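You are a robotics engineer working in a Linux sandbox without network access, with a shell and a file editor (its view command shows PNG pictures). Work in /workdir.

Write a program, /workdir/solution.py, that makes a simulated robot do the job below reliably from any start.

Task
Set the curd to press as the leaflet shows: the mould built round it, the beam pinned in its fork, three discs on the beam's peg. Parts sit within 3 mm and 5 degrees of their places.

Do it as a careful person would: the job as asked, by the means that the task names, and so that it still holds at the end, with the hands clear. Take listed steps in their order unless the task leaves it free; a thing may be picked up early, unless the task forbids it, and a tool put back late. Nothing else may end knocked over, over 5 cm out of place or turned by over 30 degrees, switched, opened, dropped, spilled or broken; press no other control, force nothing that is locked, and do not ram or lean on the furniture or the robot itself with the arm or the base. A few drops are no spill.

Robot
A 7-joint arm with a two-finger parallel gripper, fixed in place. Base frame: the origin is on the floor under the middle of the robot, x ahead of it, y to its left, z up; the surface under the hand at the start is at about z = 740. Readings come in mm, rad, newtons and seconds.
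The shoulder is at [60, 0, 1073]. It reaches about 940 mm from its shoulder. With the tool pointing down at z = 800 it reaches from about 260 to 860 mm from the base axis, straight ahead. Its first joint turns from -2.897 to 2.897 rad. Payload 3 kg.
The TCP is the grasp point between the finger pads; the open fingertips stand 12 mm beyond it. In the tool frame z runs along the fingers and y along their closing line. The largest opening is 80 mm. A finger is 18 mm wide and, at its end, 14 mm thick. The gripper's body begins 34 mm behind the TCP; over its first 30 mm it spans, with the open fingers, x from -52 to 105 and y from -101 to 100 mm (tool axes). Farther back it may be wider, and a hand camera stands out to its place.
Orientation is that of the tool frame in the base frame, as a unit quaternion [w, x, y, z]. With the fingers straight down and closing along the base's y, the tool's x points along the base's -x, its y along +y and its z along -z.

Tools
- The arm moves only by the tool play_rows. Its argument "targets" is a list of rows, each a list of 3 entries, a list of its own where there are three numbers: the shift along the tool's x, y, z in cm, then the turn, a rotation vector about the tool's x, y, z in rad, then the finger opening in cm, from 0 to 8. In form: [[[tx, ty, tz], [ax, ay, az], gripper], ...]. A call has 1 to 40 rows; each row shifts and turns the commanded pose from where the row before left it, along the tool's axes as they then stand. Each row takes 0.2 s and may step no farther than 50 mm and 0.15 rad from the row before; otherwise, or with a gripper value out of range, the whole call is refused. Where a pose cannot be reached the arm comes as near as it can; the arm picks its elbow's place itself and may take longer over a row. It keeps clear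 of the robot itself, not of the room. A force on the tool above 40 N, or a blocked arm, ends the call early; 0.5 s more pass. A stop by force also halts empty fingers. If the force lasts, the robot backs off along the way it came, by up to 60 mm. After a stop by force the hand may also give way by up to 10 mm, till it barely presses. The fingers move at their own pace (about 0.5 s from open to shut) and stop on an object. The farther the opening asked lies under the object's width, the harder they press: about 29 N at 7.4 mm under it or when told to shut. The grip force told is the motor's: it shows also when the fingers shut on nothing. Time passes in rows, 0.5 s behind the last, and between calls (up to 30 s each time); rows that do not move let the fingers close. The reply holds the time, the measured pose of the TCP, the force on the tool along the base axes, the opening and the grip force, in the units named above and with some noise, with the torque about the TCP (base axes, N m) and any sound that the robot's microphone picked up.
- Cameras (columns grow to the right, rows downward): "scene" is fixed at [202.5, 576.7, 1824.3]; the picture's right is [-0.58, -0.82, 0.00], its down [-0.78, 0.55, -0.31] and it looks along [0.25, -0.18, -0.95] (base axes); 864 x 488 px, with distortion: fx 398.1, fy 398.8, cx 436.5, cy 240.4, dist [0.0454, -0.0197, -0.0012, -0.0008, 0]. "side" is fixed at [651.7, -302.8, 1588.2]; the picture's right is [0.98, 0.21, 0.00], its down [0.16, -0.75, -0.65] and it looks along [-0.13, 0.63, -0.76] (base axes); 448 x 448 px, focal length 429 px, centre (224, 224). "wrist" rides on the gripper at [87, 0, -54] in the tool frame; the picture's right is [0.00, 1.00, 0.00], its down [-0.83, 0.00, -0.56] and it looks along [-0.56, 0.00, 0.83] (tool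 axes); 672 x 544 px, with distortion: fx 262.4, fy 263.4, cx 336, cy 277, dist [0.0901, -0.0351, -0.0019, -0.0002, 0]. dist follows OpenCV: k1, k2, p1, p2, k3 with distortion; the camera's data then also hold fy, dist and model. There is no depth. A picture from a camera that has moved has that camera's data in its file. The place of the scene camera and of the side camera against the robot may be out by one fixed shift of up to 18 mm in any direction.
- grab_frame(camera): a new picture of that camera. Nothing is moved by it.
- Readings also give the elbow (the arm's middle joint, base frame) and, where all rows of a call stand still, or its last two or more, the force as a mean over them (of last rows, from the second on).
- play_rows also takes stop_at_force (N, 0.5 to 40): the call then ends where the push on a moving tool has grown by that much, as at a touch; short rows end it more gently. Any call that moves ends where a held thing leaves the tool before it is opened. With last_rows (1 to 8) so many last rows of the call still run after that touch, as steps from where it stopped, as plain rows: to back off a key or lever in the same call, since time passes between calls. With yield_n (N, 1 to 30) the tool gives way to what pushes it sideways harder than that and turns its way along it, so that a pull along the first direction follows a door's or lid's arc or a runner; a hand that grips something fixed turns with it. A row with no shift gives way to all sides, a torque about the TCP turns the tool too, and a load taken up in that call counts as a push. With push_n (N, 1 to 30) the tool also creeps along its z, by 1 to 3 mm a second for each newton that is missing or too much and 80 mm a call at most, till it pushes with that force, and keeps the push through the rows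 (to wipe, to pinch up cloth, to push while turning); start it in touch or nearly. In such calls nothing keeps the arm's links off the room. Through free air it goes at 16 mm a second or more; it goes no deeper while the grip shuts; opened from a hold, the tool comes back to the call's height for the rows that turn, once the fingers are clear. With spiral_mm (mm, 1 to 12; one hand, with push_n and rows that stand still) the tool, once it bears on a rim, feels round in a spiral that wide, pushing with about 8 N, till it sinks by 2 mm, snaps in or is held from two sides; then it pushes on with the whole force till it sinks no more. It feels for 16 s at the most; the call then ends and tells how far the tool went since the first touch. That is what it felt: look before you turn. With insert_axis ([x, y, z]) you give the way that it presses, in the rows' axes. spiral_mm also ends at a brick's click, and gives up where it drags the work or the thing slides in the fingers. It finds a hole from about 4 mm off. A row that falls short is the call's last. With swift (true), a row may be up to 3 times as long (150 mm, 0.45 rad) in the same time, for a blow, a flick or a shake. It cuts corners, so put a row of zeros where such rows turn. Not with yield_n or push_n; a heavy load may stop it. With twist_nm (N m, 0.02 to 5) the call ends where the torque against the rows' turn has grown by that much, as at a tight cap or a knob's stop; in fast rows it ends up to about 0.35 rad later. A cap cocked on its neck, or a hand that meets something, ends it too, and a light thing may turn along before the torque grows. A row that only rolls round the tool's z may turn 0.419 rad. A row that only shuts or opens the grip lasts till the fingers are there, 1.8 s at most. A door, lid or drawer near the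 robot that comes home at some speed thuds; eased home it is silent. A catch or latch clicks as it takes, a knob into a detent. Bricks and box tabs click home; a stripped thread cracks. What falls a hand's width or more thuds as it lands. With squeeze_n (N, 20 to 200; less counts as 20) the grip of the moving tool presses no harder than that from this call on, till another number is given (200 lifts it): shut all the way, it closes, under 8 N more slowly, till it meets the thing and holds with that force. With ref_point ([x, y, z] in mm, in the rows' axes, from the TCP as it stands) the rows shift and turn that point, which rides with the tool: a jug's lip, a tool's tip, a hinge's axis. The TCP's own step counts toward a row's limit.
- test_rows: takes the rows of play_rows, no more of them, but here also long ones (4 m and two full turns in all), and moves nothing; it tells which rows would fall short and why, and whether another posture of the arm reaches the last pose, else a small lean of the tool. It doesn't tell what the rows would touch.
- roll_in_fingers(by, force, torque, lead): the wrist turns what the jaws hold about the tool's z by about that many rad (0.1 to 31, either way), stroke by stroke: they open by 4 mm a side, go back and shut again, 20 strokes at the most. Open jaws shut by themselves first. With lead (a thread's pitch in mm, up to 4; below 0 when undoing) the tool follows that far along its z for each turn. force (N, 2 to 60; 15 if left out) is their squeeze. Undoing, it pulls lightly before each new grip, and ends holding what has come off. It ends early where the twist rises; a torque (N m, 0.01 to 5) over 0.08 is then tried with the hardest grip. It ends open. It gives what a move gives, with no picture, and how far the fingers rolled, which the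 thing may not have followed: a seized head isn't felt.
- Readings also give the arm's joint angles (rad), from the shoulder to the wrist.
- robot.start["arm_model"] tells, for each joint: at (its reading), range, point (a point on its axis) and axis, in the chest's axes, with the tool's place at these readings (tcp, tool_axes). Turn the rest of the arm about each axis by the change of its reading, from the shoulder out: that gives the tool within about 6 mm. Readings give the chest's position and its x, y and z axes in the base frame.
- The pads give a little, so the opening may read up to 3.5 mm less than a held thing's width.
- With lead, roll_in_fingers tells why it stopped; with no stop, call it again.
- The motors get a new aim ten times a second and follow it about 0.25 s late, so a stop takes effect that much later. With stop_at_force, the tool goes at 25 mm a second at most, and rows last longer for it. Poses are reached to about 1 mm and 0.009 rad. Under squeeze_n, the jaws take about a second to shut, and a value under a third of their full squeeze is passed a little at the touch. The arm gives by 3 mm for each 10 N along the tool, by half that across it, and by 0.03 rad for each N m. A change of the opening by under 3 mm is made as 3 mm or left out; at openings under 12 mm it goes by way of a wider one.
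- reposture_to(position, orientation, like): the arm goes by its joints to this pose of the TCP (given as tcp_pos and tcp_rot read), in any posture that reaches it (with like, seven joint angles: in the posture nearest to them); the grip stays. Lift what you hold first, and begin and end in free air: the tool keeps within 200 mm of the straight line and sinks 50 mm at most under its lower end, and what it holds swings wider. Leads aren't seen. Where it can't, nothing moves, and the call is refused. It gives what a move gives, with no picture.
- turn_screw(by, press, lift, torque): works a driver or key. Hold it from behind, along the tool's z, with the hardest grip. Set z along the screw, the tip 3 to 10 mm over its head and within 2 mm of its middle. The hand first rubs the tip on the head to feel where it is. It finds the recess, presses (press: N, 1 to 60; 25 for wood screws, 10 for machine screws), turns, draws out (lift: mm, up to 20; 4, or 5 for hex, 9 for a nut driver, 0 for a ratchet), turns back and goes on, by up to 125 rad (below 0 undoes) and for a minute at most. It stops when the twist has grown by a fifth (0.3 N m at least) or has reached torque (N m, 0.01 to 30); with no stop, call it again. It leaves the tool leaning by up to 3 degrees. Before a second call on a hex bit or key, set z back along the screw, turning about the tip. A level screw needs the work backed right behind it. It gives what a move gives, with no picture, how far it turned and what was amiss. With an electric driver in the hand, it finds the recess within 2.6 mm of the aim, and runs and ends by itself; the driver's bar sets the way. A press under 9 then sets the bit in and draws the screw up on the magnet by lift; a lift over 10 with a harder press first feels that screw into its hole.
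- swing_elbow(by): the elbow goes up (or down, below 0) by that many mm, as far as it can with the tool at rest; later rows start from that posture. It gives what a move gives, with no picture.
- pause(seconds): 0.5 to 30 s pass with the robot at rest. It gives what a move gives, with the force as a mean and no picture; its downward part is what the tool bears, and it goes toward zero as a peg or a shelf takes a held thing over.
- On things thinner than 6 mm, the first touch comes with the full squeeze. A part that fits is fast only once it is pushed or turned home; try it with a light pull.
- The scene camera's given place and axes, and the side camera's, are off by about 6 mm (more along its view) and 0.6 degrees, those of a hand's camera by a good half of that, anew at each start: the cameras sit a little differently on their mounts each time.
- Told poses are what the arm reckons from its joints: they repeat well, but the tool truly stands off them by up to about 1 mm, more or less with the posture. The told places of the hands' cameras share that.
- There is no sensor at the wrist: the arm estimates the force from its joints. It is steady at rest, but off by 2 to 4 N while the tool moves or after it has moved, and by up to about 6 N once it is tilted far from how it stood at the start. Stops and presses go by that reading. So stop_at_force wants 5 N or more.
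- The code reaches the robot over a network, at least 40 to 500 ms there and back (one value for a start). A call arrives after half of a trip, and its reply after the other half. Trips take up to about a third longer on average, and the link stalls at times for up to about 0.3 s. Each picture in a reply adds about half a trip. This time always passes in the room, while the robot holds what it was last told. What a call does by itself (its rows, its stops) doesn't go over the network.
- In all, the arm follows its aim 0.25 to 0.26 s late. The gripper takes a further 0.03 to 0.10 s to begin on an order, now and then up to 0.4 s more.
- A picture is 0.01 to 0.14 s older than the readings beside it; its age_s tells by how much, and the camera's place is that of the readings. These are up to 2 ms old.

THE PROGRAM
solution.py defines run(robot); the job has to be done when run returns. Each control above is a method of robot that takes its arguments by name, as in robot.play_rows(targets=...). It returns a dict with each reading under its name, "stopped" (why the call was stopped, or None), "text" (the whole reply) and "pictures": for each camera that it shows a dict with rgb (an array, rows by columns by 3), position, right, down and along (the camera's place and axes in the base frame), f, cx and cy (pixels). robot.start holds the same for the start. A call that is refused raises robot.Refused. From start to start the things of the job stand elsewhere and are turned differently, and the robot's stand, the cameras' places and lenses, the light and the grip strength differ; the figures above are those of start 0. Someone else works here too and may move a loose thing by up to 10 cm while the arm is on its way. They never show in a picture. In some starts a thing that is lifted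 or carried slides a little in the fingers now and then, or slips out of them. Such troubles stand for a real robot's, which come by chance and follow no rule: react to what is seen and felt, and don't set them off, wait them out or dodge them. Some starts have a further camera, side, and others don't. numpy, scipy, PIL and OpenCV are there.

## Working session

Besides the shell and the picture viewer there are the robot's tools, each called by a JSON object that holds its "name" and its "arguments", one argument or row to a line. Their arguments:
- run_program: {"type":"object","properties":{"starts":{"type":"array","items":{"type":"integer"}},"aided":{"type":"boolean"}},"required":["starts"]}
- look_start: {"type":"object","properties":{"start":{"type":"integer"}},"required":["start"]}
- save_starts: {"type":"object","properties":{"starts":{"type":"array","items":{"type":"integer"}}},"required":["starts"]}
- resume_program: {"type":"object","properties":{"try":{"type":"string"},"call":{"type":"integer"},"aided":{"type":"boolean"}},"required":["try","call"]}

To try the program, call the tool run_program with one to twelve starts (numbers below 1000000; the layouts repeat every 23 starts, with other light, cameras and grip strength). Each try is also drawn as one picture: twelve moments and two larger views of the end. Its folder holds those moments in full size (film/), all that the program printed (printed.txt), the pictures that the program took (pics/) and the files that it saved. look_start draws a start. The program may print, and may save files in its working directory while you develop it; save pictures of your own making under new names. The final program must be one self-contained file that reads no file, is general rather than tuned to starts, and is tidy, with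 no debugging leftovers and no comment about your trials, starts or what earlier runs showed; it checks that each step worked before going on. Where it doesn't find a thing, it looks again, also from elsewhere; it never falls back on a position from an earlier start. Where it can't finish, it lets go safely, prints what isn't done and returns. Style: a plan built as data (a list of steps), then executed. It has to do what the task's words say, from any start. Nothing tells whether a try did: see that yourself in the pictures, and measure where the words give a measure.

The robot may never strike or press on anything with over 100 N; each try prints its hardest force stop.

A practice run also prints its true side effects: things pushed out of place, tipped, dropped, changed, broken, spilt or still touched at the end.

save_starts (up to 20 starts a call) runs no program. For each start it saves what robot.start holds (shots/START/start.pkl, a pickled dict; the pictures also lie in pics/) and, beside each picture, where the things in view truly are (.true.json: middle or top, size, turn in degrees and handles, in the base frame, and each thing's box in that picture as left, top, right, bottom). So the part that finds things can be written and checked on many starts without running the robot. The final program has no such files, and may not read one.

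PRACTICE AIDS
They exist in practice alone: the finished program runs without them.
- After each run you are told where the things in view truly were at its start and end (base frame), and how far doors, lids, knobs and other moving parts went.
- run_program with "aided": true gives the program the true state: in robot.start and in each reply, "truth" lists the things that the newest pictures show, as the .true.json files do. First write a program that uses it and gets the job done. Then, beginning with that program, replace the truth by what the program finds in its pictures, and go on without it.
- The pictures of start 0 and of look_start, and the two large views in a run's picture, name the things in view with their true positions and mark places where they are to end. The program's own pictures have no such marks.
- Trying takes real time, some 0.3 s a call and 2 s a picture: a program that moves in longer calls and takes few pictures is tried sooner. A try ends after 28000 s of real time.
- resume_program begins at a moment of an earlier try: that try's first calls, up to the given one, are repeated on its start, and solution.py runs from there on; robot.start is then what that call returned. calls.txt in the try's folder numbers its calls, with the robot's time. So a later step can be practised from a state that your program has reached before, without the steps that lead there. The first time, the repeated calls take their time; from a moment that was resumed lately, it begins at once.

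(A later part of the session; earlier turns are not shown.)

```bash
cd /workdir && cat src/d_find.py src/e_arm.py
```

```text
# ---------------------------------------------------------------- finding things

CELL = 2.5
ANYHOW = (8, 8, 8, 0.2, 0.2, 0.2)
BOXY = (DRAIN, SHORT, LONG, LID, BEAM)


class Search:
    """Looks for things in a set of views, inside a rectangle (x0, y0, x1, y1) of the table."""

    def __init__(self, views, area, known):
        self.views, self.known = views, []
        self.grid = np.stack(np.meshgrid(np.arange(area[0], area[2], CELL), np.arange(area[1], area[3], CELL)), -1)
        self.covers = [view.cover([]) for view in views]
        for body in known:
            self.add(body)

    def add(self, body):
        """Take a thing as known, so that its pixels count for nothing else."""
        self.known.append(body)
        self.covers = [np.maximum(cover, view.cover([body])) for view, cover in zip(self.views, self.covers)]

    def plan_view(self, colour, heights, level=TABLE_Z):
        """Map of the columns that show the colour at all of the heights, but not on a known thing above `level`."""
        total, count = np.zeros(self.grid.shape[:2], np.float32), np.full(self.grid.shape[:2], 0.05, np.float32)
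        coarse = np.float32(self.grid[::4, ::4])
        place = np.float32(np.stack(np.meshgrid(*[np.arange(n) / 4 for n in self.grid.shape[1::-1]]), -1))
        for view, cover in zip(self.views, self.covers):
            fit, free, bare = 1.0, 1.0, np.float32(cover < level + 3)
            for z in heights:
                pixels = np.float32(view.project(np.dstack([coarse, np.full(coarse.shape[:2], z)])))
                pixels = cv2.remap(pixels, place, None, cv2.INTER_LINEAR, borderMode=cv2.BORDER_REPLICATE)
                fit = np.minimum(fit, cv2.remap(view.colour(colour), pixels, None, cv2.INTER_LINEAR))
                free = np.minimum(free, cv2.remap(bare, pixels, None, cv2.INTER_LINEAR))
            total += fit * free
            count += free
        return total / count

    def peaks(self, plan, weigh, radius, turns, number):
        """Best (score, x, y, yaw) of a template on the map; `weigh` gives it for points in its own frame."""
        half = int(radius / CELL) + 1
        cells = np.stack(np.meshgrid(*[np.arange(-half, half + 1) * CELL] * 2), -1)
        scores = np.array([cv2.filter2D(plan, -1, np.float32(weigh(cells @ flat(0, 0, 0, yaw)[:2, :2])),
                                        borderType=cv2.BORDER_CONSTANT) for yaw in turns])
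        best, found = scores.max(0), []
        for _ in range(number):
            row, col = np.unravel_index(best.argmax(), best.shape)
            if best[row, col] < 0.25:
                break
            around = np.s_[max(row - 3, 0):row + 4, max(col - 3, 0):col + 4]
            local = scores[(slice(None),) + around].reshape(len(turns), -1)
            found.append([(top, *self.grid[around].reshape(-1, 2)[cell], yaw)
                          for top, cell, yaw in zip(local.max(1), local.argmax(1), turns)
                          if top > best[row, col] - 0.06])
            best[np.linalg.norm(self.grid - self.grid[row, col], axis=2) < 0.6 * radius] = 0
        return found

    def guesses(self, kind, lie, level, number):
        """For each likely place, the poses in which the kind, lying as `lie` on `level`, fits the colours."""
        corners = apply(lie, kind.patch.points)
        middle = (corners.min(0) + corners.max(0))[:2] / 2
        radius = np.linalg.norm(corners[:, :2] - middle, axis=1).max() + 14
        steps = np.arange(-radius, radius, 1.5)
        cells = np.stack(np.meshgrid(steps, steps), -1).reshape(-1, 2) + middle
        heights = np.linspace(corners[:, 2].min() + 1, corners[:, 2].max() - 1, 24 if radius > 100 else 10)
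        slices = np.array([kind.patch.depth(apply(inv(lie), np.c_[cells, np.full(len(cells), z)]), solid=True) < 0
                           for z in heights])
        wide = slices.sum(1) > 0.6 * slices.sum(1).max()
        print_ = np.uint8(slices[wide].any(0)).reshape(len(steps), -1)
        away = cv2.distanceTransform(1 - print_, cv2.DIST_L2, 3) * 1.5

        def weigh(P):
            gap = cv2.remap(away, np.float32((P + radius) / 1.5), None, cv2.INTER_LINEAR, borderValue=99)
            inner, halo = gap < 0.5, (gap > 3) & (gap < 11)
            return inner / inner.sum() - 0.8 * halo / halo.sum()

        upright = abs(lie[2, 2]) > 0.99
        span = 2 * np.pi / (kind.symmetry if upright else 1)
        turns = [0.0] if kind.round and upright else np.linspace(0, span, int(span / min(8 / radius, 0.2)), False)
        plan = self.plan_view(kind.colour, level + heights[wide][[0, -1]], level)
        return [[flat(x, y, level, yaw) @ shifted(lie, (*-middle, 0)) for _, x, y, yaw in place]
                for place in self.peaks(plan, weigh, radius, turns, number)]

    def best_views(self, shape, pose, number=3):
        """The views that show the most of a thing, and from near."""
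        P = apply(pose, shape.points[::len(shape.points) // 40 + 1])
        worth = [view.sees(P, self.known).mean() / np.linalg.norm(view.eye - P.mean(0)) for view in self.views]
        return [self.views[i] for i in np.argsort(worth)[::-1][:number]]

    def confirm(self, kind, poses, spread=ON_TABLE, contents=()):
        """Refine the most promising of the poses: (score from 0 to 1, pose). `contents` lie in the thing."""
        members = [(kind, UPRIGHT), *contents]
        shape = Group([(member.shape, T) for member, T in members], UPRIGHT) if contents else kind.shape
        views = self.best_views(kind.shape, poses[0])
        if len(poses) > 4:
            poses = sorted(poses, key=lambda T: -support(shape, T, views[:2], self.known, 2.5)[0])[:4]
        found = []
        for pose in poses:
            pose = refine(shape, pose, views, self.known, spread)
            around = self.known + [(shape, pose)] * bool(contents)
            found.append((np.mean([evidence(member, pose @ T, views, around) for member, T in members]), pose))
        return max(found, key=lambda pair: pair[0])

    def candidates(self, kind, lies=(UPRIGHT,), level=TABLE_Z, number=3, contents=()):
        """All (score, pose) worth a look, the best first."""
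        places = [poses for lie in lies for poses in self.guesses(kind, lie, level, number)]
        if contents:
            places = [poses + [T @ HALF_TURN for T in poses] for poses in places]
        return sorted((self.confirm(kind, poses, contents=contents) for poses in places), key=lambda pair: -pair[0])

    def polish(self, kind, pose):
        return best_fit(kind, beside(pose, 6), self.best_views(kind.shape, pose), self.known)

    def levels(self):
        """The heights of the table and of the known surfaces that fill the most of the search area."""
        points = np.c_[self.grid[::2, ::2].reshape(-1, 2), np.full(self.grid[::2, ::2, 0].size, TABLE_Z)]
        eye, tops = points.mean(0) + 5000 * UP, np.full(len(points), TABLE_Z)
        for shape, T in self.known:
            length = shape.hit(apply(inv(T), eye), (points - eye) @ T[:3, :3])
            tops = np.maximum(tops, eye[2] - 5000 * length)
        heights, counts = np.unique(tops[tops > TABLE_Z + 4].round(), return_counts=True)
        return [TABLE_Z, *heights[counts > 40][np.argsort(-counts[counts > 40])[:4]]]

    def fallen(self, kind, point):
        """(score, pose) of a part that may have come to lie anyhow round a point, also on other things."""
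        poses = [pose for level in self.levels() for _, pose in self.candidates(kind, LIES[kind], level, 2)]
        if kind in BOXY and point is not None:
            poses += askew(kind.shape, *stray_edges(self.views, kind.colour, self.known, point, 90 + kind.shape.radius))

        def rated(pose):
            inside = -min(lowest(kind.shape, pose) - TABLE_Z, *(gap(kind.shape, pose, *body, 0) for body in self.known))
            return evidence(kind, pose, self.views, self.known) - 0.1 * max(inside - 1.5, 0), pose

        fits = [rated(pose) for pose in poses]
        loose = [rated(refine(kind.shape, pose, self.views, self.known, ANYHOW)) for pose in poses]
        for _, pose in sorted(loose, key=lambda fit: -fit[0])[:3]:
            loose += [rated(refine(kind.shape, pose @ frame(step), self.views, self.known, ANYHOW, (5, 4, 3, 3, 2, 2)))
                      for step in np.vstack([np.eye(3), -np.eye(3)]) * 5]
        return max(fits + [(score - 0.04, pose) for score, pose in loose], key=lambda fit: fit[0], default=(0, None))

    def table_rim(self):
        """The outline of the table top."""
        bare = cv2.erode(np.uint8(self.plan_view("table", [TABLE_Z]) > 0.7), np.ones((3, 3), np.uint8))
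        _, labels, stats, _ = cv2.connectedComponentsWithStats(bare)
        largest = labels == 1 + stats[1:, cv2.CC_STAT_AREA].argmax()
        return cv2.convexHull(np.float32(self.grid[largest]))[:, 0]

    def leaflet(self):
        """The leaflet by its lower edge: table before a straight line and at its ends, but none behind it."""
        def weigh(P):
            x, y = np.abs(P[..., 0]), P[..., 1]
            inner, front = (x < 205) & (y > 4) & (y < 22), (x < 205) & (y < -6) & (y > -24)
            ends = (x > 220) & (x < 250) & (y > 0) & (y < 22)
            return 0.4 * front / front.sum() + 0.6 * ends / ends.sum() - inner / inner.sum()

        plan = self.plan_view("table", [TABLE_Z + 3])
        places = self.peaks(plan, weigh, 252, np.linspace(0, 2 * np.pi, 120, False), 3)
        found = [self.confirm(LEAFLET, [flat(x, y, TABLE_Z, yaw) @ LEAFLET_LEAN for _, x, y, yaw in place],
                              (30, 30, 3, 0.02, 0.02, 0.3)) for place in places]
        return sorted(found, key=lambda pair: -pair[0])


def evidence(kind, pose, views, others):
    """From 0 to 1: how well edges and colour in the views agree with the thing lying at this pose."""
    edges, count = support(kind.shape, pose, views, others, {CURD: 2.0, LEAFLET: 2.5}.get(kind, 1.0))
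    return edges * colour_share(kind, pose, views, others)[0] * min(count / 20, 1)


def beside(pose, step):
    """The pose, and the poses round it in its own plane."""
    steps = ((0, 0), (1, 0), (-1, 0), (0, 1), (0, -1), (1, 1), (-1, 1), (1, -1), (-1, -1))
    return [pose @ flat(dx * step, dy * step, 0) for dx, dy in steps]


def best_fit(kind, starts, views, others, spread=ON_TABLE, axes=None, prior=None):
    """(evidence, pose) of the best fit from the starting poses, which are tried until one is plainly right."""
    best = (-1.0, starts[0])
    for start in starts:
        fit = refine(kind.shape, start, views, others, spread, axes=axes, prior=prior)
        score = evidence(kind, fit, views, others)
        if score > best[0] + 0.02:
            best = (score, fit)
        if best[0] > 0.85:
            break
    return best




def edge_planes(view):
    """For each pixel, how far off the nearest edge is, and the normal of the plane through that edge and the eye."""
    image = cv2.GaussianBlur(np.log(view.rgb + 40), (0, 0), 0.7)
    dx, dy = (cv2.Sobel(image, -1, *order) * 500 for order in ((1, 0), (0, 1)))
    edges = cv2.Canny(np.int16(dx), np.int16(dy), 50, 110, L2gradient=True) > 0
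    xx, xy, yy = (cv2.GaussianBlur((a * b).sum(2), (0, 0), 1.2)[edges] for a, b in ((dx, dx), (dx, dy), (dy, dy)))
    angle, pixels = np.arctan2(2 * xy, xx - yy) / 2, np.argwhere(edges)[:, ::-1]
    normals = unit(np.cross(view.rays(pixels), view.rays(pixels + np.c_[-np.sin(angle), np.cos(angle)])))
    off, nearest = cv2.distanceTransformWithLabels(np.uint8(~edges), cv2.DIST_L2, 5, labelType=cv2.DIST_LABEL_PIXEL)
    return off, normals[nearest - 1]


def stray_edges(views, colour, known, centre, reach):
    """Points and directions of a colour's edges in space that several views agree on and nothing known explains."""
    planes, found = [edge_planes(view) for view in views], []
    tops = [apply(T, shape.bounds)[:, 2].max() for shape, T in known if shape.depth(apply(inv(T), [centre]))[0] < 60]
    heights = np.arange(TABLE_Z - 3, max(tops + [TABLE_Z + 20]) + 70, 1.5)
    for view, (off, _) in zip(views, planes):
        wanted = cv2.dilate(np.uint8(view.colour(colour) > 0.5), np.ones((5, 5), np.uint8))
        for shape, T in known:
            P, tangents = visible_edges(view, shape, T, known)[:2]
            ends = view.project(apply(T, P[:, None] + np.array([[-2], [2]]) * tangents[:, None]))
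            cv2.polylines(wanted, list(np.int32(ends + 0.5)), False, 0, 2)
        rays = view.rays(np.argwhere((off == 0) & (wanted > 0))[::2, ::-1])
        P = view.eye + rays[:, None] * ((heights - view.eye[2]) / np.minimum(rays[:, 2:], -0.1))[..., None]
        P = P[(np.linalg.norm((P - centre)[..., :2], axis=2) < reach).any(1)]
        votes, spread = np.zeros(P.shape[:2]), np.zeros(P.shape + (3,), np.float32)
        for other, (off, normals) in zip(views, planes):
            pixels = other.project(P)
            weight = np.clip(1.4 - other.sample(pixels, off), 0, 1) * other.inside(pixels)
            hit = weight > 0
            normal = normals[tuple(np.int32(pixels[hit] + 0.5).T[::-1])]
            votes += weight
            spread[hit] += weight[hit, None, None] * normal[:, None] * normal[..., None]
        likely = votes > 2.2
        votes[likely] -= 60 * np.linalg.eigvalsh(spread[likely])[:, 0]
        best = np.arange(len(P)), np.where(likely, votes, 0).argmax(1)
        values, vectors = np.linalg.eigh(spread[best])
        found.append(np.c_[P[best], vectors[..., 0]][(votes[best] > 2.2) & (values[:, 1] > 0.06)])
    found = np.vstack(found)
    found = found[np.unique(np.int32(found[:, :3] / 2.5), axis=0, return_index=True)[1]]
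    clear = np.min([found[:, 2] - TABLE_Z] + [shape.depth(apply(inv(T), found[:, :3])) for shape, T in known], 0)
    found = found[(clear > 2) & (np.linalg.norm((found[:, :3] - centre)[:, :2], axis=1) < reach)]
    return found[:, :3], found[:, 3:]


def snap(shape, pose, points, directions):
    """Pull a shape's edges onto edges in space: (number of points that then lie on them, pose)."""
    tree = cKDTree(shape.points)
    for reach in (10, 8, 6, 5, 4, 3, 3, 2.5):
        local, along = apply(inv(pose), points), directions @ pose[:3, :3]
        apart, index = tree.query(local, 12)
        apart += 100 * (np.abs((shape.tangents[index] * along[:, None]).sum(2)) < 0.93)
        close = apart.min(1) < reach
        index = index[np.arange(len(index)), apart.argmin(1)][close]
        P, tangents = shape.points[index], shape.tangents[index]
        across = np.eye(3) - tangents[:, None] * tangents[..., None]
        J = np.concatenate([across, np.cross((P - shape.centre)[:, None], across)], 2).reshape(-1, 6)
        miss = (across @ (local[close] - P)[..., None]).ravel()
        step = np.linalg.solve(J.T @ J + np.diag([0.3] * 3 + [100] * 3), J.T @ miss)
        pose = pose @ frame(shape.centre + step[:3], step[3:]) @ frame(-shape.centre)
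    return len(set(index)), pose


def askew(shape, points, directions, number=12):
    """Poses, turned any way, in which a shape's edges run along the most of the edges in space."""
    P, tangents, peaks = shape.points[shape.convex], shape.tangents[shape.convex], []
    P, tangents = P[::len(P) // 150 + 1], tangents[::len(P) // 150 + 1]
    for R in Rotation.random(5000, random_state=0).as_matrix() if len(points) > 10 else ():
        seen, own = np.nonzero(np.abs(directions @ R @ tangents.T) > 0.96)
        if len(seen):
            places = points[seen] - (P[own] - shape.centre) @ R.T
            _, first, count = np.unique(np.int32(places / 7) @ (1, 1000, 1000000), return_index=True, return_counts=True)
            peaks.append((count.max(), frame(places[first[count.argmax()]] - R @ shape.centre, R)))
    fits = [snap(shape, pose, points, directions) for _, pose in sorted(peaks, key=lambda peak: -peak[0])[:150]]
    poses = []
    for _, pose in sorted(fits, key=lambda fit: -fit[0]):
        if all(np.abs(apply(pose, shape.bounds) - apply(T, shape.bounds)).max() > 3 for T in poses):
            poses.append(pose)
    return poses[:number]
# ---------------------------------------------------------------- the arm

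DOWN = frame(rot=np.diag([-1.0, 1, -1]))
MAX_ROWS = 40


class Trouble(Exception):
    """Something did not go as planned; the text says what."""


class Linkage:
    """The arm's geometry: which poses it reaches with ease, and where its links are then."""

    def __init__(self, start):
        model = start["arm_model"]
        chest = frame(start["chest position"], np.array(start["chest axes"], float).T)
        self.rest, self.range = np.array(model["at"]), np.array(model["range"])
        self.points, self.axes = apply(chest, model["point"]), unit(model["axis"]) @ chest[:3, :3].T
        self.tool = chest @ frame(model["tcp"], Rotation.from_matrix(np.array(model["tool_axes"]).T).as_matrix())
        self.shoulder = self.points[1]

    def polar(self, point):
        """Radius and bearing of a point about the first joint."""
        x, y = (point - self.shoulder)[:2]
        return np.hypot(x, y), np.arctan2(y, x)

    def split(self, tool):
        """Radius, bearing, height, heading and lean of a tool pose. The heading is the one the wrist can take."""
        radius, bearing = self.polar(tool[:3, 3])
        middle = bearing - self.range[6].mean()
        heading = middle + wrap(yaw_of(tool @ DOWN) - middle)
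        return np.r_[radius, bearing, tool[2, 3], heading, rotvec(flat(0, 0, 0, -heading) @ tool @ DOWN)]

    def join(self, values):
        radius, bearing, z, heading = values[:4]
        x, y = self.shoulder[:2] + radius * np.array([np.cos(bearing), np.sin(bearing)])
        return flat(x, y, z, heading) @ frame(rot=values[4:]) @ DOWN

    def forward(self, angles):
        """A point on each joint's axis, the axes, and the tool's pose."""
        T, points, axes = np.eye(4), [], []
        for point, axis, turn in zip(self.points, self.axes, angles - self.rest):
            points.append(apply(T, point))
            axes.append(T[:3, :3] @ axis)
            R = cv2.Rodrigues(axis * turn)[0]
            T = T @ frame(point - R @ point, R)
        return np.array(points), np.array(axes), T @ self.tool

    def may_reach(self, tool):
        """A quick test that rules out poses which are plainly too far."""
        wrist = apply(tool, (0, 0, -207)) - self.shoulder
        ahead = abs(wrist @ tool[:3, 2])
        return np.hypot(ahead, np.sqrt(wrist @ wrist - ahead ** 2) - 88) < 718

    def posture(self, tool):
        """Joint angles with the elbow up that reach the pose, or None."""
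        _, bearing, _, heading = self.split(tool)[:4]
        angles = np.array([bearing, 0.4, 0, 1.7, 0, 1.1, bearing - heading])
        moving = np.arange(7) != 2
        for _ in range(14):
            points, axes, now = self.forward(angles)
            miss = np.r_[(tool - now)[:3, 3] / 300, cv2.Rodrigues(tool[:3, :3] @ now[:3, :3].T)[0].ravel()]
            if np.abs(miss).max() < 0.003:
                return angles
            J = np.c_[np.cross(axes, now[:3, 3] - points) / 300, axes].T * moving
            step = J.T @ np.linalg.solve(J @ J.T + 1e-3 * np.eye(6), miss)
            angles = np.clip(angles + step / max(1, np.abs(step).max() / 0.7), *self.range.T)
        return None

    def strain(self, angles):
        """0 for an easy posture, growing to 1 at a joint's limit or with the arm stretched out."""
        room = np.minimum(angles - self.range[:, 0], self.range[:, 1] - angles).min()
        stretch = np.linalg.norm(self.forward(angles)[0][5] - self.shoulder)
        return max(0, 1 - room / 0.4, (stretch - 660) / 55, (270 - stretch) / 85)

    def links(self, angles):
        """Centres and radii of balls that cover the wrist and the forearm."""
        points, axes, tool = self.forward(angles)
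        wrist, forearm, side = points[5], axes[4], axes[5]
        balls = [(apply(tool, (0, 0, -z)), 49) for z in (140, 175, 210, 245)]
        balls.append(((wrist + balls[2][0]) / 2, 52))
        balls += [(wrist - back * forearm + out * side, radius) for back, out, radius in (
            (0, 0, 53), (0, 45, 55), (0, 85, 52), (55, 85, 47), (105, 75, 48), (160, 50, 56), (215, 15, 62),
            (270, 0, 62), (330, 0, 66))]
        return np.array([ball[0] for ball in balls]), np.array([ball[1] for ball in balls])

    def swing(self, a, b, pace=35.0):
        """Poses from a to b, in an arc about the first joint, about `pace` mm apart."""
        a, b = self.split(a), self.split(b)
        d = np.abs(b - a)
        length = np.linalg.norm([d[0], d[1] * max(a[0], b[0]), d[2]])
        count = int(max(length / pace, (d[3] + np.linalg.norm(d[4:])) * 300 / pace)) + 1
        return [self.join(a + (b - a) * (i + 1) / count) for i in range(count)]


def straight(a, b, pace):
    """Poses on the line from a to b, at most `pace` mm apart."""
    step = offset(b, a)
    count = int(max(np.linalg.norm(step[:3]) / pace, np.linalg.norm(step[3:]) / min(0.1, pace / 100))) + 1
    return [nudged(a, step * (i + 1) / count) for i in range(count)]


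def distance(a, b):
    return np.linalg.norm((a - b)[:3, 3])


class Arm:
    """Moves the tool. `tool` is its measured pose, `aim` the pose that the arm is holding it toward."""

    def __init__(self, robot):
        self.robot, self.linkage = robot, Linkage(robot.start)
        self.opening, self.held_width = min(robot.start["grip_width"], 80.0), 0.0
        self.read(robot.start)
        self.aim = self.tool

    def read(self, reply):
        w, x, y, z = reply["tcp_rot"]
        self.tool = frame(reply["tcp_pos"], Rotation.from_quat([x, y, z, w]).as_matrix())
        self.width, self.stopped, self.elbow = reply["grip_width"], reply["stopped"], np.array(reply["elbow"])

    def reckon(self, path, in_touch):
        """The aim after a call. Small misses are mostly friction, so only a part of them is believed."""
        if self.stopped and (not in_touch or "measured" in self.stopped):
            return self.tool
        if self.stopped:
            fine = [T for a, b in zip(path, path[1:]) for T in straight(a, b, 0.1)]
            return min(fine, key=lambda T: distance(T, self.tool))
        miss = offset(self.tool, path[-1])
        shares = 0.3 + 0.3 * np.linalg.norm(miss[:3]), 0.2 + 40 * np.linalg.norm(miss[3:])
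        return path[-1] if in_touch else nudged(path[-1], miss * np.minimum(np.repeat(shares, 3), 1))

    def play(self, poses, **options):
        """Go through the poses; tells why the arm stopped early, if it did."""
        for i in range(0, len(poses), MAX_ROWS):
            path = [self.aim] + poses[i:i + MAX_ROWS]
            steps = [inv(a) @ b for a, b in zip(path, path[1:])]
            rows = [[(step[:3, 3] / 10).tolist(), rotvec(step).tolist(), self.opening / 10] for step in steps]
            self.read(self.robot.play_rows(targets=rows, **options))
            self.aim = self.reckon(path, "stop_at_force" in options)
            if self.width < self.held_width - 3.5:
                raise Trouble("it slipped out of the fingers")
            if self.stopped:
                break
        return self.stopped

    def follow(self, poses):
        """Go through free air."""
        if self.play(poses + poses[-1:]):
            raise Trouble(f"the arm stopped on its way ({self.stopped})")

    def move(self, target, pace=20.0, within=1.0):
        """Go straight to a pose through free air, and close in on it."""
        for _ in range(4):
            self.follow(straight(self.aim, target, pace))
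            if distance(self.tool, target) < within and np.linalg.norm(offset(self.tool, target)[3:]) < 0.011 * within:
                return
        if distance(self.tool, target) > 2 * within + 2:
            raise Trouble("the arm does not reach its aim")

    def feel(self, target, near, pace=1.0, force=6.0):
        """Go toward a pose until something is in the way; tells whether the tool came within `near` of it."""
        return not self.play(straight(self.aim, target, pace), stop_at_force=force) or distance(self.tool, target) < near

    def grip(self, opening, **options):
        self.opening, self.held_width = float(np.clip(opening, 0, 80)), 0.0
        self.play([self.aim] * 3, **options)

    def raise_elbow(self):
        """The elbow drifts sideways by itself; bring it back to where the plans expect it."""
        angles = self.linkage.posture(self.tool)
        if angles is not None and np.linalg.norm(self.linkage.forward(angles)[0][3] - self.elbow) > 35:
            self.read(self.robot.swing_elbow(by=200))
            self.aim = self.tool
```

```bash
cd /workdir && cat src/f_plan.py src/g_room.py
```

```text
# ---------------------------------------------------------------- grips and routes

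LEANS = np.radians([0, 8, -8, 16, -16, 25, -25, 35, -35, 45, -45])
COMPASS = np.linspace(0, 2 * np.pi, 16, endpoint=False)
FINGERTIPS = np.array([9.5, 14.5, 12.0])
STEEP = np.radians(np.arange(-63, 64, 7))
# The room that the fingers, the gripper's body and the arm's links need at least, and would like to have (mm).
NEED, WISH = np.array([0.8, 3.0, 5.0]), np.array([3.0, 12.0, 35.0])
CARRY_ROOM, CARRY_HEIGHT = 18.0, 85.0
PLAY = 5.0  # The fingers open by this much on each side of a part.


class Grip:
    """The tool's pose in a part's frame, the width between the pads, and how little we like it."""

    def __init__(self, pose, width, cost):
        self.pose, self.width, self.cost = pose, width, cost


def pinches(width, closing, tips, way=-UP, leans=LEANS):
    """Grips that close along `closing`, with the fingertips coming along `way` as far as one of `tips`.
    A tip is x, y, z and its cost."""
    grips = []
    for *tip, cost in tips:
        for side in (1, -1):
            axes = frame(rot=np.array([np.cross(side * closing, way), side * closing, way]).T)
            for lean in leans:
                tcp = np.array(tip) - way * (12 * np.cos(lean) + 9.5 * abs(np.sin(lean)))
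                grips.append(Grip(shifted(axes @ frame(rot=lean * Y), tcp), width,
                                  cost + (2.0 if lean < 0 else 1.5) * lean ** 2))
    return grips


GRIPS = {
    BEAKER: (pinches(51, Y, [(0, 0, 26, 0), (0, 0, 33, 0.7)])
             + pinches(49, Y, [(10, 0, z, 2) for z in (22, 32)], X, STEEP)
             + pinches(46, Y, [(0, 0, 22, 2)], UP, STEEP)),
    DRAIN: (pinches(6, Y, [(x, 52, 13.8, abs(x) / 50) for x in (0, 18, -18, 36, -36, 55, -55)])
            + pinches(6, X, [(x, y, 13.8, 0.8 + abs(y) / 60) for x in (72, -72) for y in (0, 18, -18, 35, -35)])
            + pinches(6, Y, [(x, -52, 13.8, 0.6 + abs(x) / 60) for x in (26, -26, 55, -55)])
            + pinches(26, X, [(0, -68, 8.5, 1.5)])),
    SHORT: (pinches(8, Y, [(x, 0, z, abs(abs(x) - 18) / 40 + (z - 41) / 20)
                           for x in (18, -18, 8, -8, 32, -32) for z in (41, 47, 54)])
            + pinches(8, Y, [(x, 0, 55, 2) for x in (-18, -5)], X, STEEP)
            + pinches(66.2, UP, [(x, -2.4, 33.1, 2) for x in (-18, -5, 5, 18)], -Y, STEEP)),
    LONG: (pinches(8, Y, [(x, 0, 46.5, abs(x) / 20) for x in (0, 14, -14, 28, -28)])
           + pinches(8, Y, [(x, 0, 50, 2) for x in (-36, -25)], X, STEEP)
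           + pinches(59.3, UP, [(x, -2.4, 29.65, 2) for x in (-30, -15, 15, 30)], -Y, STEEP)),
    CURD: pinches(50, Y, [(x, 0, z, abs(x) / 20 + (z - 16) / 15) for x in (0, 10, -10, 20, -20) for z in (16, 23, 29)]),
    LID: ([grip for turn in np.radians([0, 22.5, -22.5, 45, -45, 67.5, -67.5, 90])
           for grip in pinches(28, flat(0, 0, 0, turn)[:3, 0], [(0, 0, 15, 0.3 * abs(turn))])]
          + pinches(54, Y, [(x, 0, 6, 3) for x in (-15, 0)], X, STEEP)
          + pinches(54, Y, [(x, 0, 14, 3) for x in (-10, 10)], UP, STEEP)),
    PEG: (pinches(21.6, Y, [(0, 0, 22, 0), (0, 0, 29, 0.6)])
          + pinches(21.6, Y, [(8.5, 0, z, 2) for z in (26, 33)], X, STEEP)
          + pinches(21.6, Y, [(0, 0, 26, 2)], UP, STEEP)),
    BEAM: pinches(16, Y, [(x, 0, z, abs(x + 85) / 90 + (z - 4) / 10) for x in range(-100, 100, 15)
                          for z in (4, 10, 15)]),
    PIN: (pinches(18.8, X, [(0, -12.8, -7.5, 0), (0, -15, -7.5, 0.4)])
          + pinches(18.8, X, [(0, -17, 0, 2)], -Y, STEEP)),
    DISC: pinches(53, Y, [(0, 0, 2, 0), (0, 0, 5, 1), (0, 0, 7.5, 3)]),
}
ROLLS = {SHORT: (0, 0.1, -0.1), LONG: (0, 0.1, -0.1), DRAIN: (0, 0.1, -0.1, 0.2, -0.2, 0.3, -0.3)}


def alike(kind, pose):
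    """The poses in which a thing looks and works the same."""
    count = 24 if kind.round else kind.symmetry
    return [pose @ flat(0, 0, 0, 2 * np.pi * i / count) for i in range(count)]


def room_for(shape, pose, bodies, enough=30.0):
    """How far a shape is from the table and from the bodies, up to `enough`."""
    least = min(lowest(shape, pose) - TABLE_Z, enough)
    for body in bodies:
        if least > 0:
            least = gap(shape, pose, *body, least)
    return least


def roofed(shapes, bodies):
    """Whether something hangs over the shapes, so that they cannot be lifted straight up."""
    floor = min(lowest(*shape) for shape in shapes)
    return any(gap(shape, raised(T, height), *roof, 9) < 8 for roof in bodies if lowest(*roof) > floor + 55
               for height in range(20, 260, 25) for shape, T in shapes)


def lies_over(body, shape, pose):
    """Whether a body keeps a shape from coming to a pose, or leaving it, straight up."""
    return (lowest(*body) > lowest(shape, pose) - 4
            and any(gap(shape, raised(pose, height), *body, 0) < -1.5 for height in range(0, 150, 10)))


class Move:
    """A way to take a part from the pose `source` to the pose `goal`: it is gripped at `pick`, from `opening`."""

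    def __init__(self, cost=np.inf, grip=None, source=None, pick=None, opening=0.0, goal=None):
        self.cost, self.grip, self.source, self.pick, self.opening, self.goal = cost, grip, source, pick, opening, goal


class Planner:
    """Finds poses and ways that the arm can take without touching anything."""

    def __init__(self, linkage):
        self.linkage = linkage

    def link_room(self, angles, bodies):
        centres, radii = self.linkage.links(angles)
        heights = np.array([body.shape.centre @ body.pose[2, :3] + body.pose[2, 3] + body.shape.radius for body in bodies])
        tall = [body for body, top in zip(bodies, heights) if top + WISH[2] > (centres[:, 2] - radii).min()]
        distances = [centres[:, 2] - TABLE_Z] + [shape.depth(apply(inv(T), centres), solid=True) for shape, T in tall]
        return (np.min(distances, 0) - radii).min()

    def cost(self, tool, opening, bodies):
        """How awkward it is to come down to a pose from above; inf if it cannot be done."""
        if tool[2, 2] > -0.3 or abs(tool[2, 1]) > 0.35 or not self.linkage.may_reach(tool):
            return np.inf
        rooms = WISH.copy()
        for i, (shape, T) in zip((1, 0, 0), hand_bodies(tool, opening)):
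            rooms[i] = room_for(shape, T, bodies, rooms[i])
            if rooms[i] < NEED[i]:
                return np.inf
        if roofed(hand_bodies(tool, 80), bodies):
            return np.inf
        angles, above = self.linkage.posture(tool), self.linkage.posture(raised(tool, 110))
        if angles is None or above is None:
            return np.inf
        rooms[2], strain = self.link_room(angles, bodies), max(self.linkage.strain(angles), self.linkage.strain(above))
        if rooms[2] < NEED[2] or strain > 0.94:
            return np.inf
        _, bearing, _, heading = self.linkage.split(tool)[:4]
        tight = np.clip((WISH - rooms) / (WISH - NEED), 0, 1)
        return 2 * strain ** 2 + 2 * (tight ** 2).sum() + 0.04 * (heading - bearing) ** 2

    def pick(self, kind, grip, source, bodies, limit):
        """The best way to close a grip on a part. With the hand rolled, the closing pads tip the part up."""
        best, bottom = Move(limit), lowest(kind.shape, source)
        around = bodies + [Body(kind, source)]
        for roll in ROLLS.get(kind, (0,)):
            extra = grip.cost + (roll != 0) + (roll / 0.2) ** 2
            for T in alike(kind, source) if extra < best.cost else ():
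                tool = T @ grip.pose
                side = tool[:3, 1] * np.sign(roll)
                pivot = frame(np.r_[tool[:2, 3] + side[:2] * grip.width / 2, bottom])
                tip = pivot @ frame(rot=np.cross(UP, side) * abs(roll)) @ inv(pivot)
                opening = min(80, grip.width + 2 * (PLAY + (tool[2, 3] + 10 - bottom) * abs(roll)))
                if lowest(kind.shape, tip @ T) > bottom - 1.5:
                    cost = extra + self.cost(tip @ tool, opening, around)
                    if cost < best.cost:
                        best = Move(cost, grip, T, tip @ tool, opening)
        return best

    def transfer(self, kind, source, goals, bodies, run_up=np.zeros(3), limit=np.inf):
        """The best move of a part to one of the goals, which it comes to from `run_up` beside."""
        best = Move(limit)
        for grip in () if roofed([(kind.shape, source)], bodies) else sorted(GRIPS[kind], key=lambda grip: grip.cost):
            move = self.pick(kind, grip, source, bodies, best.cost - 0.05)
            if move.grip:
                cost, goal = self.put(kind, grip, goals, bodies, run_up)
                if move.cost + cost < best.cost:
                    best = Move(move.cost + cost, grip, move.source, move.pick, move.opening, goal)
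        return best

    def put(self, kind, grip, goals, bodies, run_up=np.zeros(3)):
        """(cost, pose) of the goal at which a part held in the grip is left most easily."""
        return min(((max(self.cost(shifted(T @ grip.pose, share * run_up), min(grip.width + 2 * PLAY, 80),
                                   bodies + [Body(kind, goal)]) for share in range(1 + run_up.any())), T)
                    for goal in goals for T in alike(kind, goal)), key=lambda pair: pair[0], default=(np.inf, None))

    def touches(self, body, bodies):
        """(cost, tool pose) of the ways to set the shut fingertips on top of a part, the best first."""
        eye, size = body.middle + 1000 * UP, np.ptp(body.shape.bounds, axis=0)
        grid = np.indices((3, 3, 1)).reshape(3, -1).T - (1, 1, 0)
        rays = apply(body.pose, body.shape.centre + 0.3 * size * grid) - eye
        lengths = body.shape.hit(apply(inv(body.pose), eye), rays @ body.pose[:3, :3])
        spots = [eye + length * ray for length, ray in zip(lengths, rays) if np.isfinite(length)]
        spots.append(max(apply(body.pose, body.shape.points), key=lambda point: point[2]))
        options = []
        for heading, lean, roll in product(COMPASS, (0, -0.25, 0.25, 0.5, 0.75), (0, 0.17, -0.17, 0.33, -0.33)):
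            axes = flat(0, 0, 0, yaw_of(bodies[0].pose) + heading) @ frame(rot=(roll, -lean, 0)) @ DOWN
            tip = apply(axes, FINGERTIPS * np.sign(-axes[2, :3].round(3)))
            for spot in spots:
                tool = shifted(axes, spot - tip + 1.5 * UP)
                effort = lean ** 2 + 4 * roll ** 2 + bool(lean and roll) + np.linalg.norm((spot - eye)[:2]) / 20
                options.append((effort + self.cost(tool, 0, bodies + [body]), tool))
        return sorted((option for option in options if np.isfinite(option[0])), key=lambda option: option[0])

    def drag(self, body, bodies, allowed):
        """The tool pose and shift with which the fingertips slide a part to an allowed place where it can be gripped."""
        touches, best = self.touches(body, bodies), (np.inf, None, None)
        for heading in yaw_of(bodies[0].pose) + COMPASS:
            going = touches[:150]
            for length in range(10, 170, 10):
                shift = length * flat(0, 0, 0, heading)[:3, 0]
                pose = shifted(body.pose, shift)
                if min(gap(body.shape, raised(pose, 2), *other, 1) for other in bodies) < 0 or not allowed(pose):
                    break
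                if length % 30 == 0:
                    going = list(dropwhile(lambda touch: np.isinf(self.cost(shifted(touch[1], shift), 0, bodies)), going))
                    if not going:
                        break
                    effort = 0.3 * going[0][0] + length / 100
                    for grip in GRIPS[body.kind]:
                        move = self.pick(body.kind, grip, pose, bodies, best[0] - effort - 0.05)
                        if move.grip and not roofed([(body.shape, pose)], bodies):
                            best = (move.cost + effort, going[0][1], shift)
        return best[1:]

    def free(self, tool, opening, bodies, load=None):
        """Whether the tool, with the (shape, pose in the tool's frame) it carries, can pass through this pose."""
        shapes = ([(load[0], tool @ load[1])] if load else []) + hand_bodies(tool, opening)
        if any(lowest(*shape) < TABLE_Z + CARRY_HEIGHT or room_for(*shape, bodies, CARRY_ROOM) < CARRY_ROOM
               for shape in shapes):
            return False
        angles = self.linkage.posture(tool)
        return angles is not None and self.linkage.strain(angles) < 1 and self.link_room(angles, bodies) > CARRY_ROOM

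    def clear_above(self, tool, *setting):
        """The lowest free pose straight above the tool."""
        poses = (raised(tool, height) for height in range(0, 300, 15))
        return next((T for T in poses if self.free(T, *setting)), raised(tool, 90))

    def highest(self, tool, z, *setting):
        """The highest free pose straight above the tool, up to the height z."""
        poses = (raised(tool, height) for height in np.arange(z - tool[2, 3], 0, -10))
        return next((T for T in poses if self.free(T, *setting)), tool)

    def route(self, start, end, *setting):
        """Poses that lead up, across at the lowest height that is free, and down to the end.
        Where that is out of reach, the arm draws in and holds the tool upright on its way."""
        first, last = self.clear_above(start, *setting), self.clear_above(end, *setting)
        sides = [self.linkage.split(T) for T in (start, end)]
        for radius in (None, 560, 440):
            for z in np.arange(max(first[2, 3], last[2, 3]), TABLE_Z + 500, 20.0):
                drawn_in = [self.linkage.join(np.r_[radius, side[1], z, side[3], 0, 0, 0]) for side in sides if radius]
                stops = [self.highest(first, z, *setting), *drawn_in, self.highest(last, z, *setting)]
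                across = [T for a, b in zip(stops, stops[1:]) for T in self.linkage.swing(a, b)]
                if all(self.free(T, *setting) for T in across[:-1:3] + across[1:-1:3] + across[2:-1:3]):
                    up, down = straight(start, stops[0], 25), straight(stops[-1], end, 25)
                    return up + up[-1:] + across + across[-1:] + down
        raise Trouble("there is no free way for the arm")


# ---------------------------------------------------------------- what is where

KIT = ((BEAM, 1), (DRAIN, 1), (RACK, 1), (REST, 1), (LID, 1), (CURD, 1), (BEAKER, 1), (DISC, 3), (PEG, 1))
FOUND = {CURD: 0.6, BEAKER: 0.3, DISC: 0.55, BEAM: 0.52}
ROUND_ABOUT = (2.9, 2.0, 1.0, 0, -0.7, -1.4)
ANCHOR, SWING = (1.0, 1.0, 0.7, 0.003, 0.003, 0.003), (0.4, 0.3, 0.3, 0.003, 0.01, 0.01)


def found(kind, score):
    return score > FOUND.get(kind, 0.42)


def camera_over(point, heading, tilt, away):
    """The tool pose from which the camera looks at a point, tilted from straight down toward `heading`."""
    camera = flat(*point, heading) @ frame(rot=-tilt * Y) @ DOWN @ flat(0, 0, -away, np.pi / 2)
    return camera @ inv(CAMERA)


def without(bodies, *some):
    return [body for body in bodies if body not in some]


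def built_from(kind, bodies):
    """The built thing of a kind, and all that was built after it."""
    built = [body for body in bodies if body.built]
    return built[[body.kind for body in built].index(kind):]


class Room:
    """The things on the table as the hand camera has shown them, and the arm's way among them."""

    def __init__(self, robot):
        self.robot, self.arm = robot, Arm(robot)
        self.planner = Planner(self.arm.linkage)
        self.bodies, self.lost, self.mount, self.table, self.rim = [], [], np.eye(4), None, None
        self.held, self.in_hand, self.skew, self.biases = None, np.eye(4), np.eye(4), []

    def others(self, *bodies):
        return without(self.bodies, *bodies)

    def setting(self):
        """What the planner has to mind on a way: the opening, the things around and the load."""
        return self.arm.opening, self.others(self.held), self.held and (self.held.shape, self.in_hand)

    def travel(self, target):
        self.arm.follow(self.planner.route(self.arm.aim, target, *self.setting()))
        self.arm.raise_elbow()
        if distance(self.arm.tool, target) > 3:
            self.arm.move(target, within=3.0)

    def look(self):
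        picture = self.robot.grab_frame(camera="wrist")["pictures"]["wrist"]
        self.biases.append((told_pose(picture) @ inv(CAMERA) - self.arm.tool)[:3, 3])
        view = View(picture, self.arm.width, self.mount, self.table, np.median(self.biases, axis=0))
        self.skew = np.eye(4)
        if self.held:
            self.held.pose = view.tool @ self.in_hand
        return view

    def lever(self):
        """The beam and its discs, as far as they are built: they swing together in the play of the hinge."""
        return [body for body in self.bodies if body.built and body.kind in (BEAM, DISC)]

    def follow_lever(self, views):
        """Note how the beam has sunk under its load, or swung aside."""
        lever, hinge = self.lever(), self.bodies[0].pose @ frame(HINGE)
        if lever:
            swung = refine(Group(lever, hinge), hinge, views, self.others(*lever), SWING, axes=hinge)
            for body in lever:
                body.pose = swung @ inv(hinge) @ body.pose

    def anchor(self, view, base):
        """Correct a view by all that stands fast, and then by the base kind and what is built on that."""
        for kind in dict.fromkeys((PRESS, base)):
            parts = without(built_from(kind, self.bodies), *self.lever() * (kind is not BEAM))
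            pose = parts[0].pose
            skew = pose @ inv(refine(Group(parts, pose), pose, [view], self.others(*parts), ANCHOR, (4, 3, 2, 2)))
            view.correct(skew)
            self.skew = skew @ self.skew
        if self.held:
            self.held.pose = view.tool @ self.in_hand
        return view

    def look_at(self, point, turns, away, tilts=(0.45, 0.2, 0.7, 0.0, -0.25, 0.9)):
        """Pictures of a point from as many sides as there are turns (rad), where the arm can get there."""
        bearing, views = self.arm.linkage.polar(point)[1], []
        for turn in turns:
            poses = (camera_over(point, bearing + turn, tilt, away + more) for more in (0, 40, 80, 140) for tilt in tilts)
            pose = next((T for T in poses if self.planner.free(T, self.arm.opening, self.bodies)
                         and not roofed(hand_bodies(T, 80), self.bodies)), None)
            if pose is not None:
                self.travel(pose)
                views.append(self.look())
        return views

    def table_bearings(self):
        """The first and last bearing under which the fixed camera shows table within reach."""
        view = View(self.robot.start["pictures"]["scene"])
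        view.table = table_colour([view])
        bearings = np.radians(np.arange(-150, 151, 2))
        pixels = view.project(np.array([[self.arm.linkage.join(np.r_[r, bearing, TABLE_Z, 0, 0, 0, 0])[:3, 3]
                                         for r in range(250, 860, 20)] for bearing in bearings]))
        shown = bearings[((view.sample(pixels, view.colour("table")) > 0.5) & view.inside(pixels)).sum(1) > 2]
        return (shown[0], shown[-1]) if len(shown) > 20 else (bearings[30], bearings[-30])

    def sweep(self, stops):
        """Pictures of the whole table from high above it: out along it, and back with the camera turned."""
        first, last = self.table_bearings()
        bearings = np.linspace(first + 0.2, last - 0.2, stops)
        if self.arm.linkage.polar(self.arm.tool[:3, 3])[1] > bearings.mean():
            bearings = bearings[::-1]
        views = []
        for radius, turn, tilt, order in ((645, 0, 0.3, 1), (620, np.pi / 2, 0, -1)):
            for bearing in bearings[::order]:
                point = self.arm.linkage.join(np.r_[radius, bearing, TABLE_Z, 0, 0, 0, 0])[:3, 3]
                self.travel(camera_over(point, bearing + turn, tilt, 400 / np.cos(tilt)))
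                views.append(self.look())
        return views

    def search(self, views, centre=None, reach=0):
        eyes = np.array([view.eye[:2] for view in views])
        low, high = (eyes.min(0) - 450, eyes.max(0) + 450) if centre is None else (centre - reach, centre + reach)
        return Search(views, (*low[:2], *high[:2]), self.bodies)

    def survey(self):
        """Find the press, learn from it how the camera sits on the hand, and find the rest."""
        self.arm.grip(80)
        self.bodies, self.lost, views = [], [], []
        for stops in (5, 8):
            views += self.sweep(stops)
            self.table = table_colour(views)
            for view in views:
                view.table = self.table
            for _, pose in self.search(views).candidates(PRESS, number=2):
                pose, self.mount = calibrate(PRESS.shape, pose, views, [], np.eye(4))
                if evidence(PRESS, pose, views, []) > 0.6:
                    self.bodies.append(Body(PRESS, pose, built=True))
                    return self.take_stock(views)
        raise Trouble("the press is not to be seen")

    def take_stock(self, views):
        press = self.bodies[0]
        self.bodies += [Body(LEAFLET, pose) for score, pose in self.search(views).leaflet()[:1] if score > 0.55]
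        views += self.look_at(apply(press.pose, (-40, -20, PLINTH_Z)), (2.9, 1.5, 0, -1.3), 270)
        search = self.search(views)
        for kind, count in KIT:
            missing = count - self.gather(search, kind, count, CONTENTS.get(kind, ()))
            self.lost += [(kind, None, CONTENTS.get(kind, ()))] * missing
        self.rim = search.table_rim()
        press.pose, self.mount = calibrate(PRESS.shape, press.pose, views, self.others(press), self.mount)
        self.find_lost()
        return True

    def gather(self, search, kind, count, contents):
        """Add up to `count` upright things of a kind, with what they hold, to the known ones; tells how many."""
        fits, taken = search.candidates(kind, (UPRIGHT,), TABLE_Z, count + 2, contents), 0
        if not contents:
            fits = sorted((search.polish(kind, pose) for score, pose in fits if score > 0.25), key=lambda fit: -fit[0])
        for score, pose in fits:
            apart = all(distance(pose, body.pose) > 15 for body in self.bodies if body.kind is kind)
            if taken < count and apart and found(kind, score):
                taken += 1
                holder = Body(kind, pose)
                for body in [holder] + [Body(member, pose @ T, holder=holder) for member, T in contents]:
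                    self.bodies.append(body)
                    search.add(body)
        return taken

    def lose(self, body):
        """Note that a thing, with what it holds, is no longer where it was."""
        inside = [other for other in self.bodies if other.holder is body]
        self.bodies = self.others(body, *inside)
        self.lost.append((body.kind, body.middle, [(other.kind, inv(body.pose) @ other.pose) for other in inside]))

    def find_lost(self):
        self.lost = [entry for entry in self.lost if not self.find(*entry)]

    def find(self, kind, near, contents):
        """Look for a thing round the place where it was, and then all over the table; tells whether it is found."""
        best = (0.0, None)
        for close in (False,) if near is None else (True, False):
            if close:
                views = self.look_at(np.r_[near[:2], TABLE_Z + 20], ROUND_ABOUT, 300, (0.5, 0.3, 0.7, 0.1, -0.25))
                search = self.search(views, near, 150 + kind.shape.radius)
            else:
                search = self.search(self.sweep(7))
            if kind in CONTENTS:
                if self.gather(search, kind, 1, contents):
                    return True
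                continue
            best = max(best, search.fallen(kind, near if close else None), key=lambda fit: fit[0])
            if best[0] > 0.68:
                break
        if found(kind, best[0]):
            self.bodies.append(Body(kind, best[1]))
        return found(kind, best[0])

    def on_table(self, point, margin):
        return cv2.pointPolygonTest(self.rim, (float(point[0]), float(point[1])), True) > margin

    def free_spots(self, radius, bodies, near):
        """The three handiest places on the table where a thing of that radius leaves room for the hand."""
        low, high = self.rim.min(0), self.rim.max(0)
        spots = np.array([(x, y, TABLE_Z) for x in np.arange(low[0], high[0], 15) for y in np.arange(low[1], high[1], 15)
                          if self.on_table((x, y), radius + 10)])
        spare = np.min([shape.depth(apply(inv(T), spots + height * UP), solid=True) - radius - 0.4 * height
                        for shape, T in bodies for height in (5, 50, 190)], 0)
        reach = np.array([self.arm.linkage.polar(spot)[0] for spot in spots])
        worth = np.minimum(spare, 50) - 0.25 * np.maximum(np.abs(reach - 550) - 70, 0)
        worth -= 0.02 * np.linalg.norm(spots - near, axis=1)
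        worth[spare < 8] = -np.inf
        chosen = []
        while len(chosen) < 3 and np.isfinite(worth).any():
            chosen.append(spots[worth.argmax()])
            worth[np.linalg.norm(spots - chosen[-1], axis=1) < 70] = -np.inf
        return chosen
```

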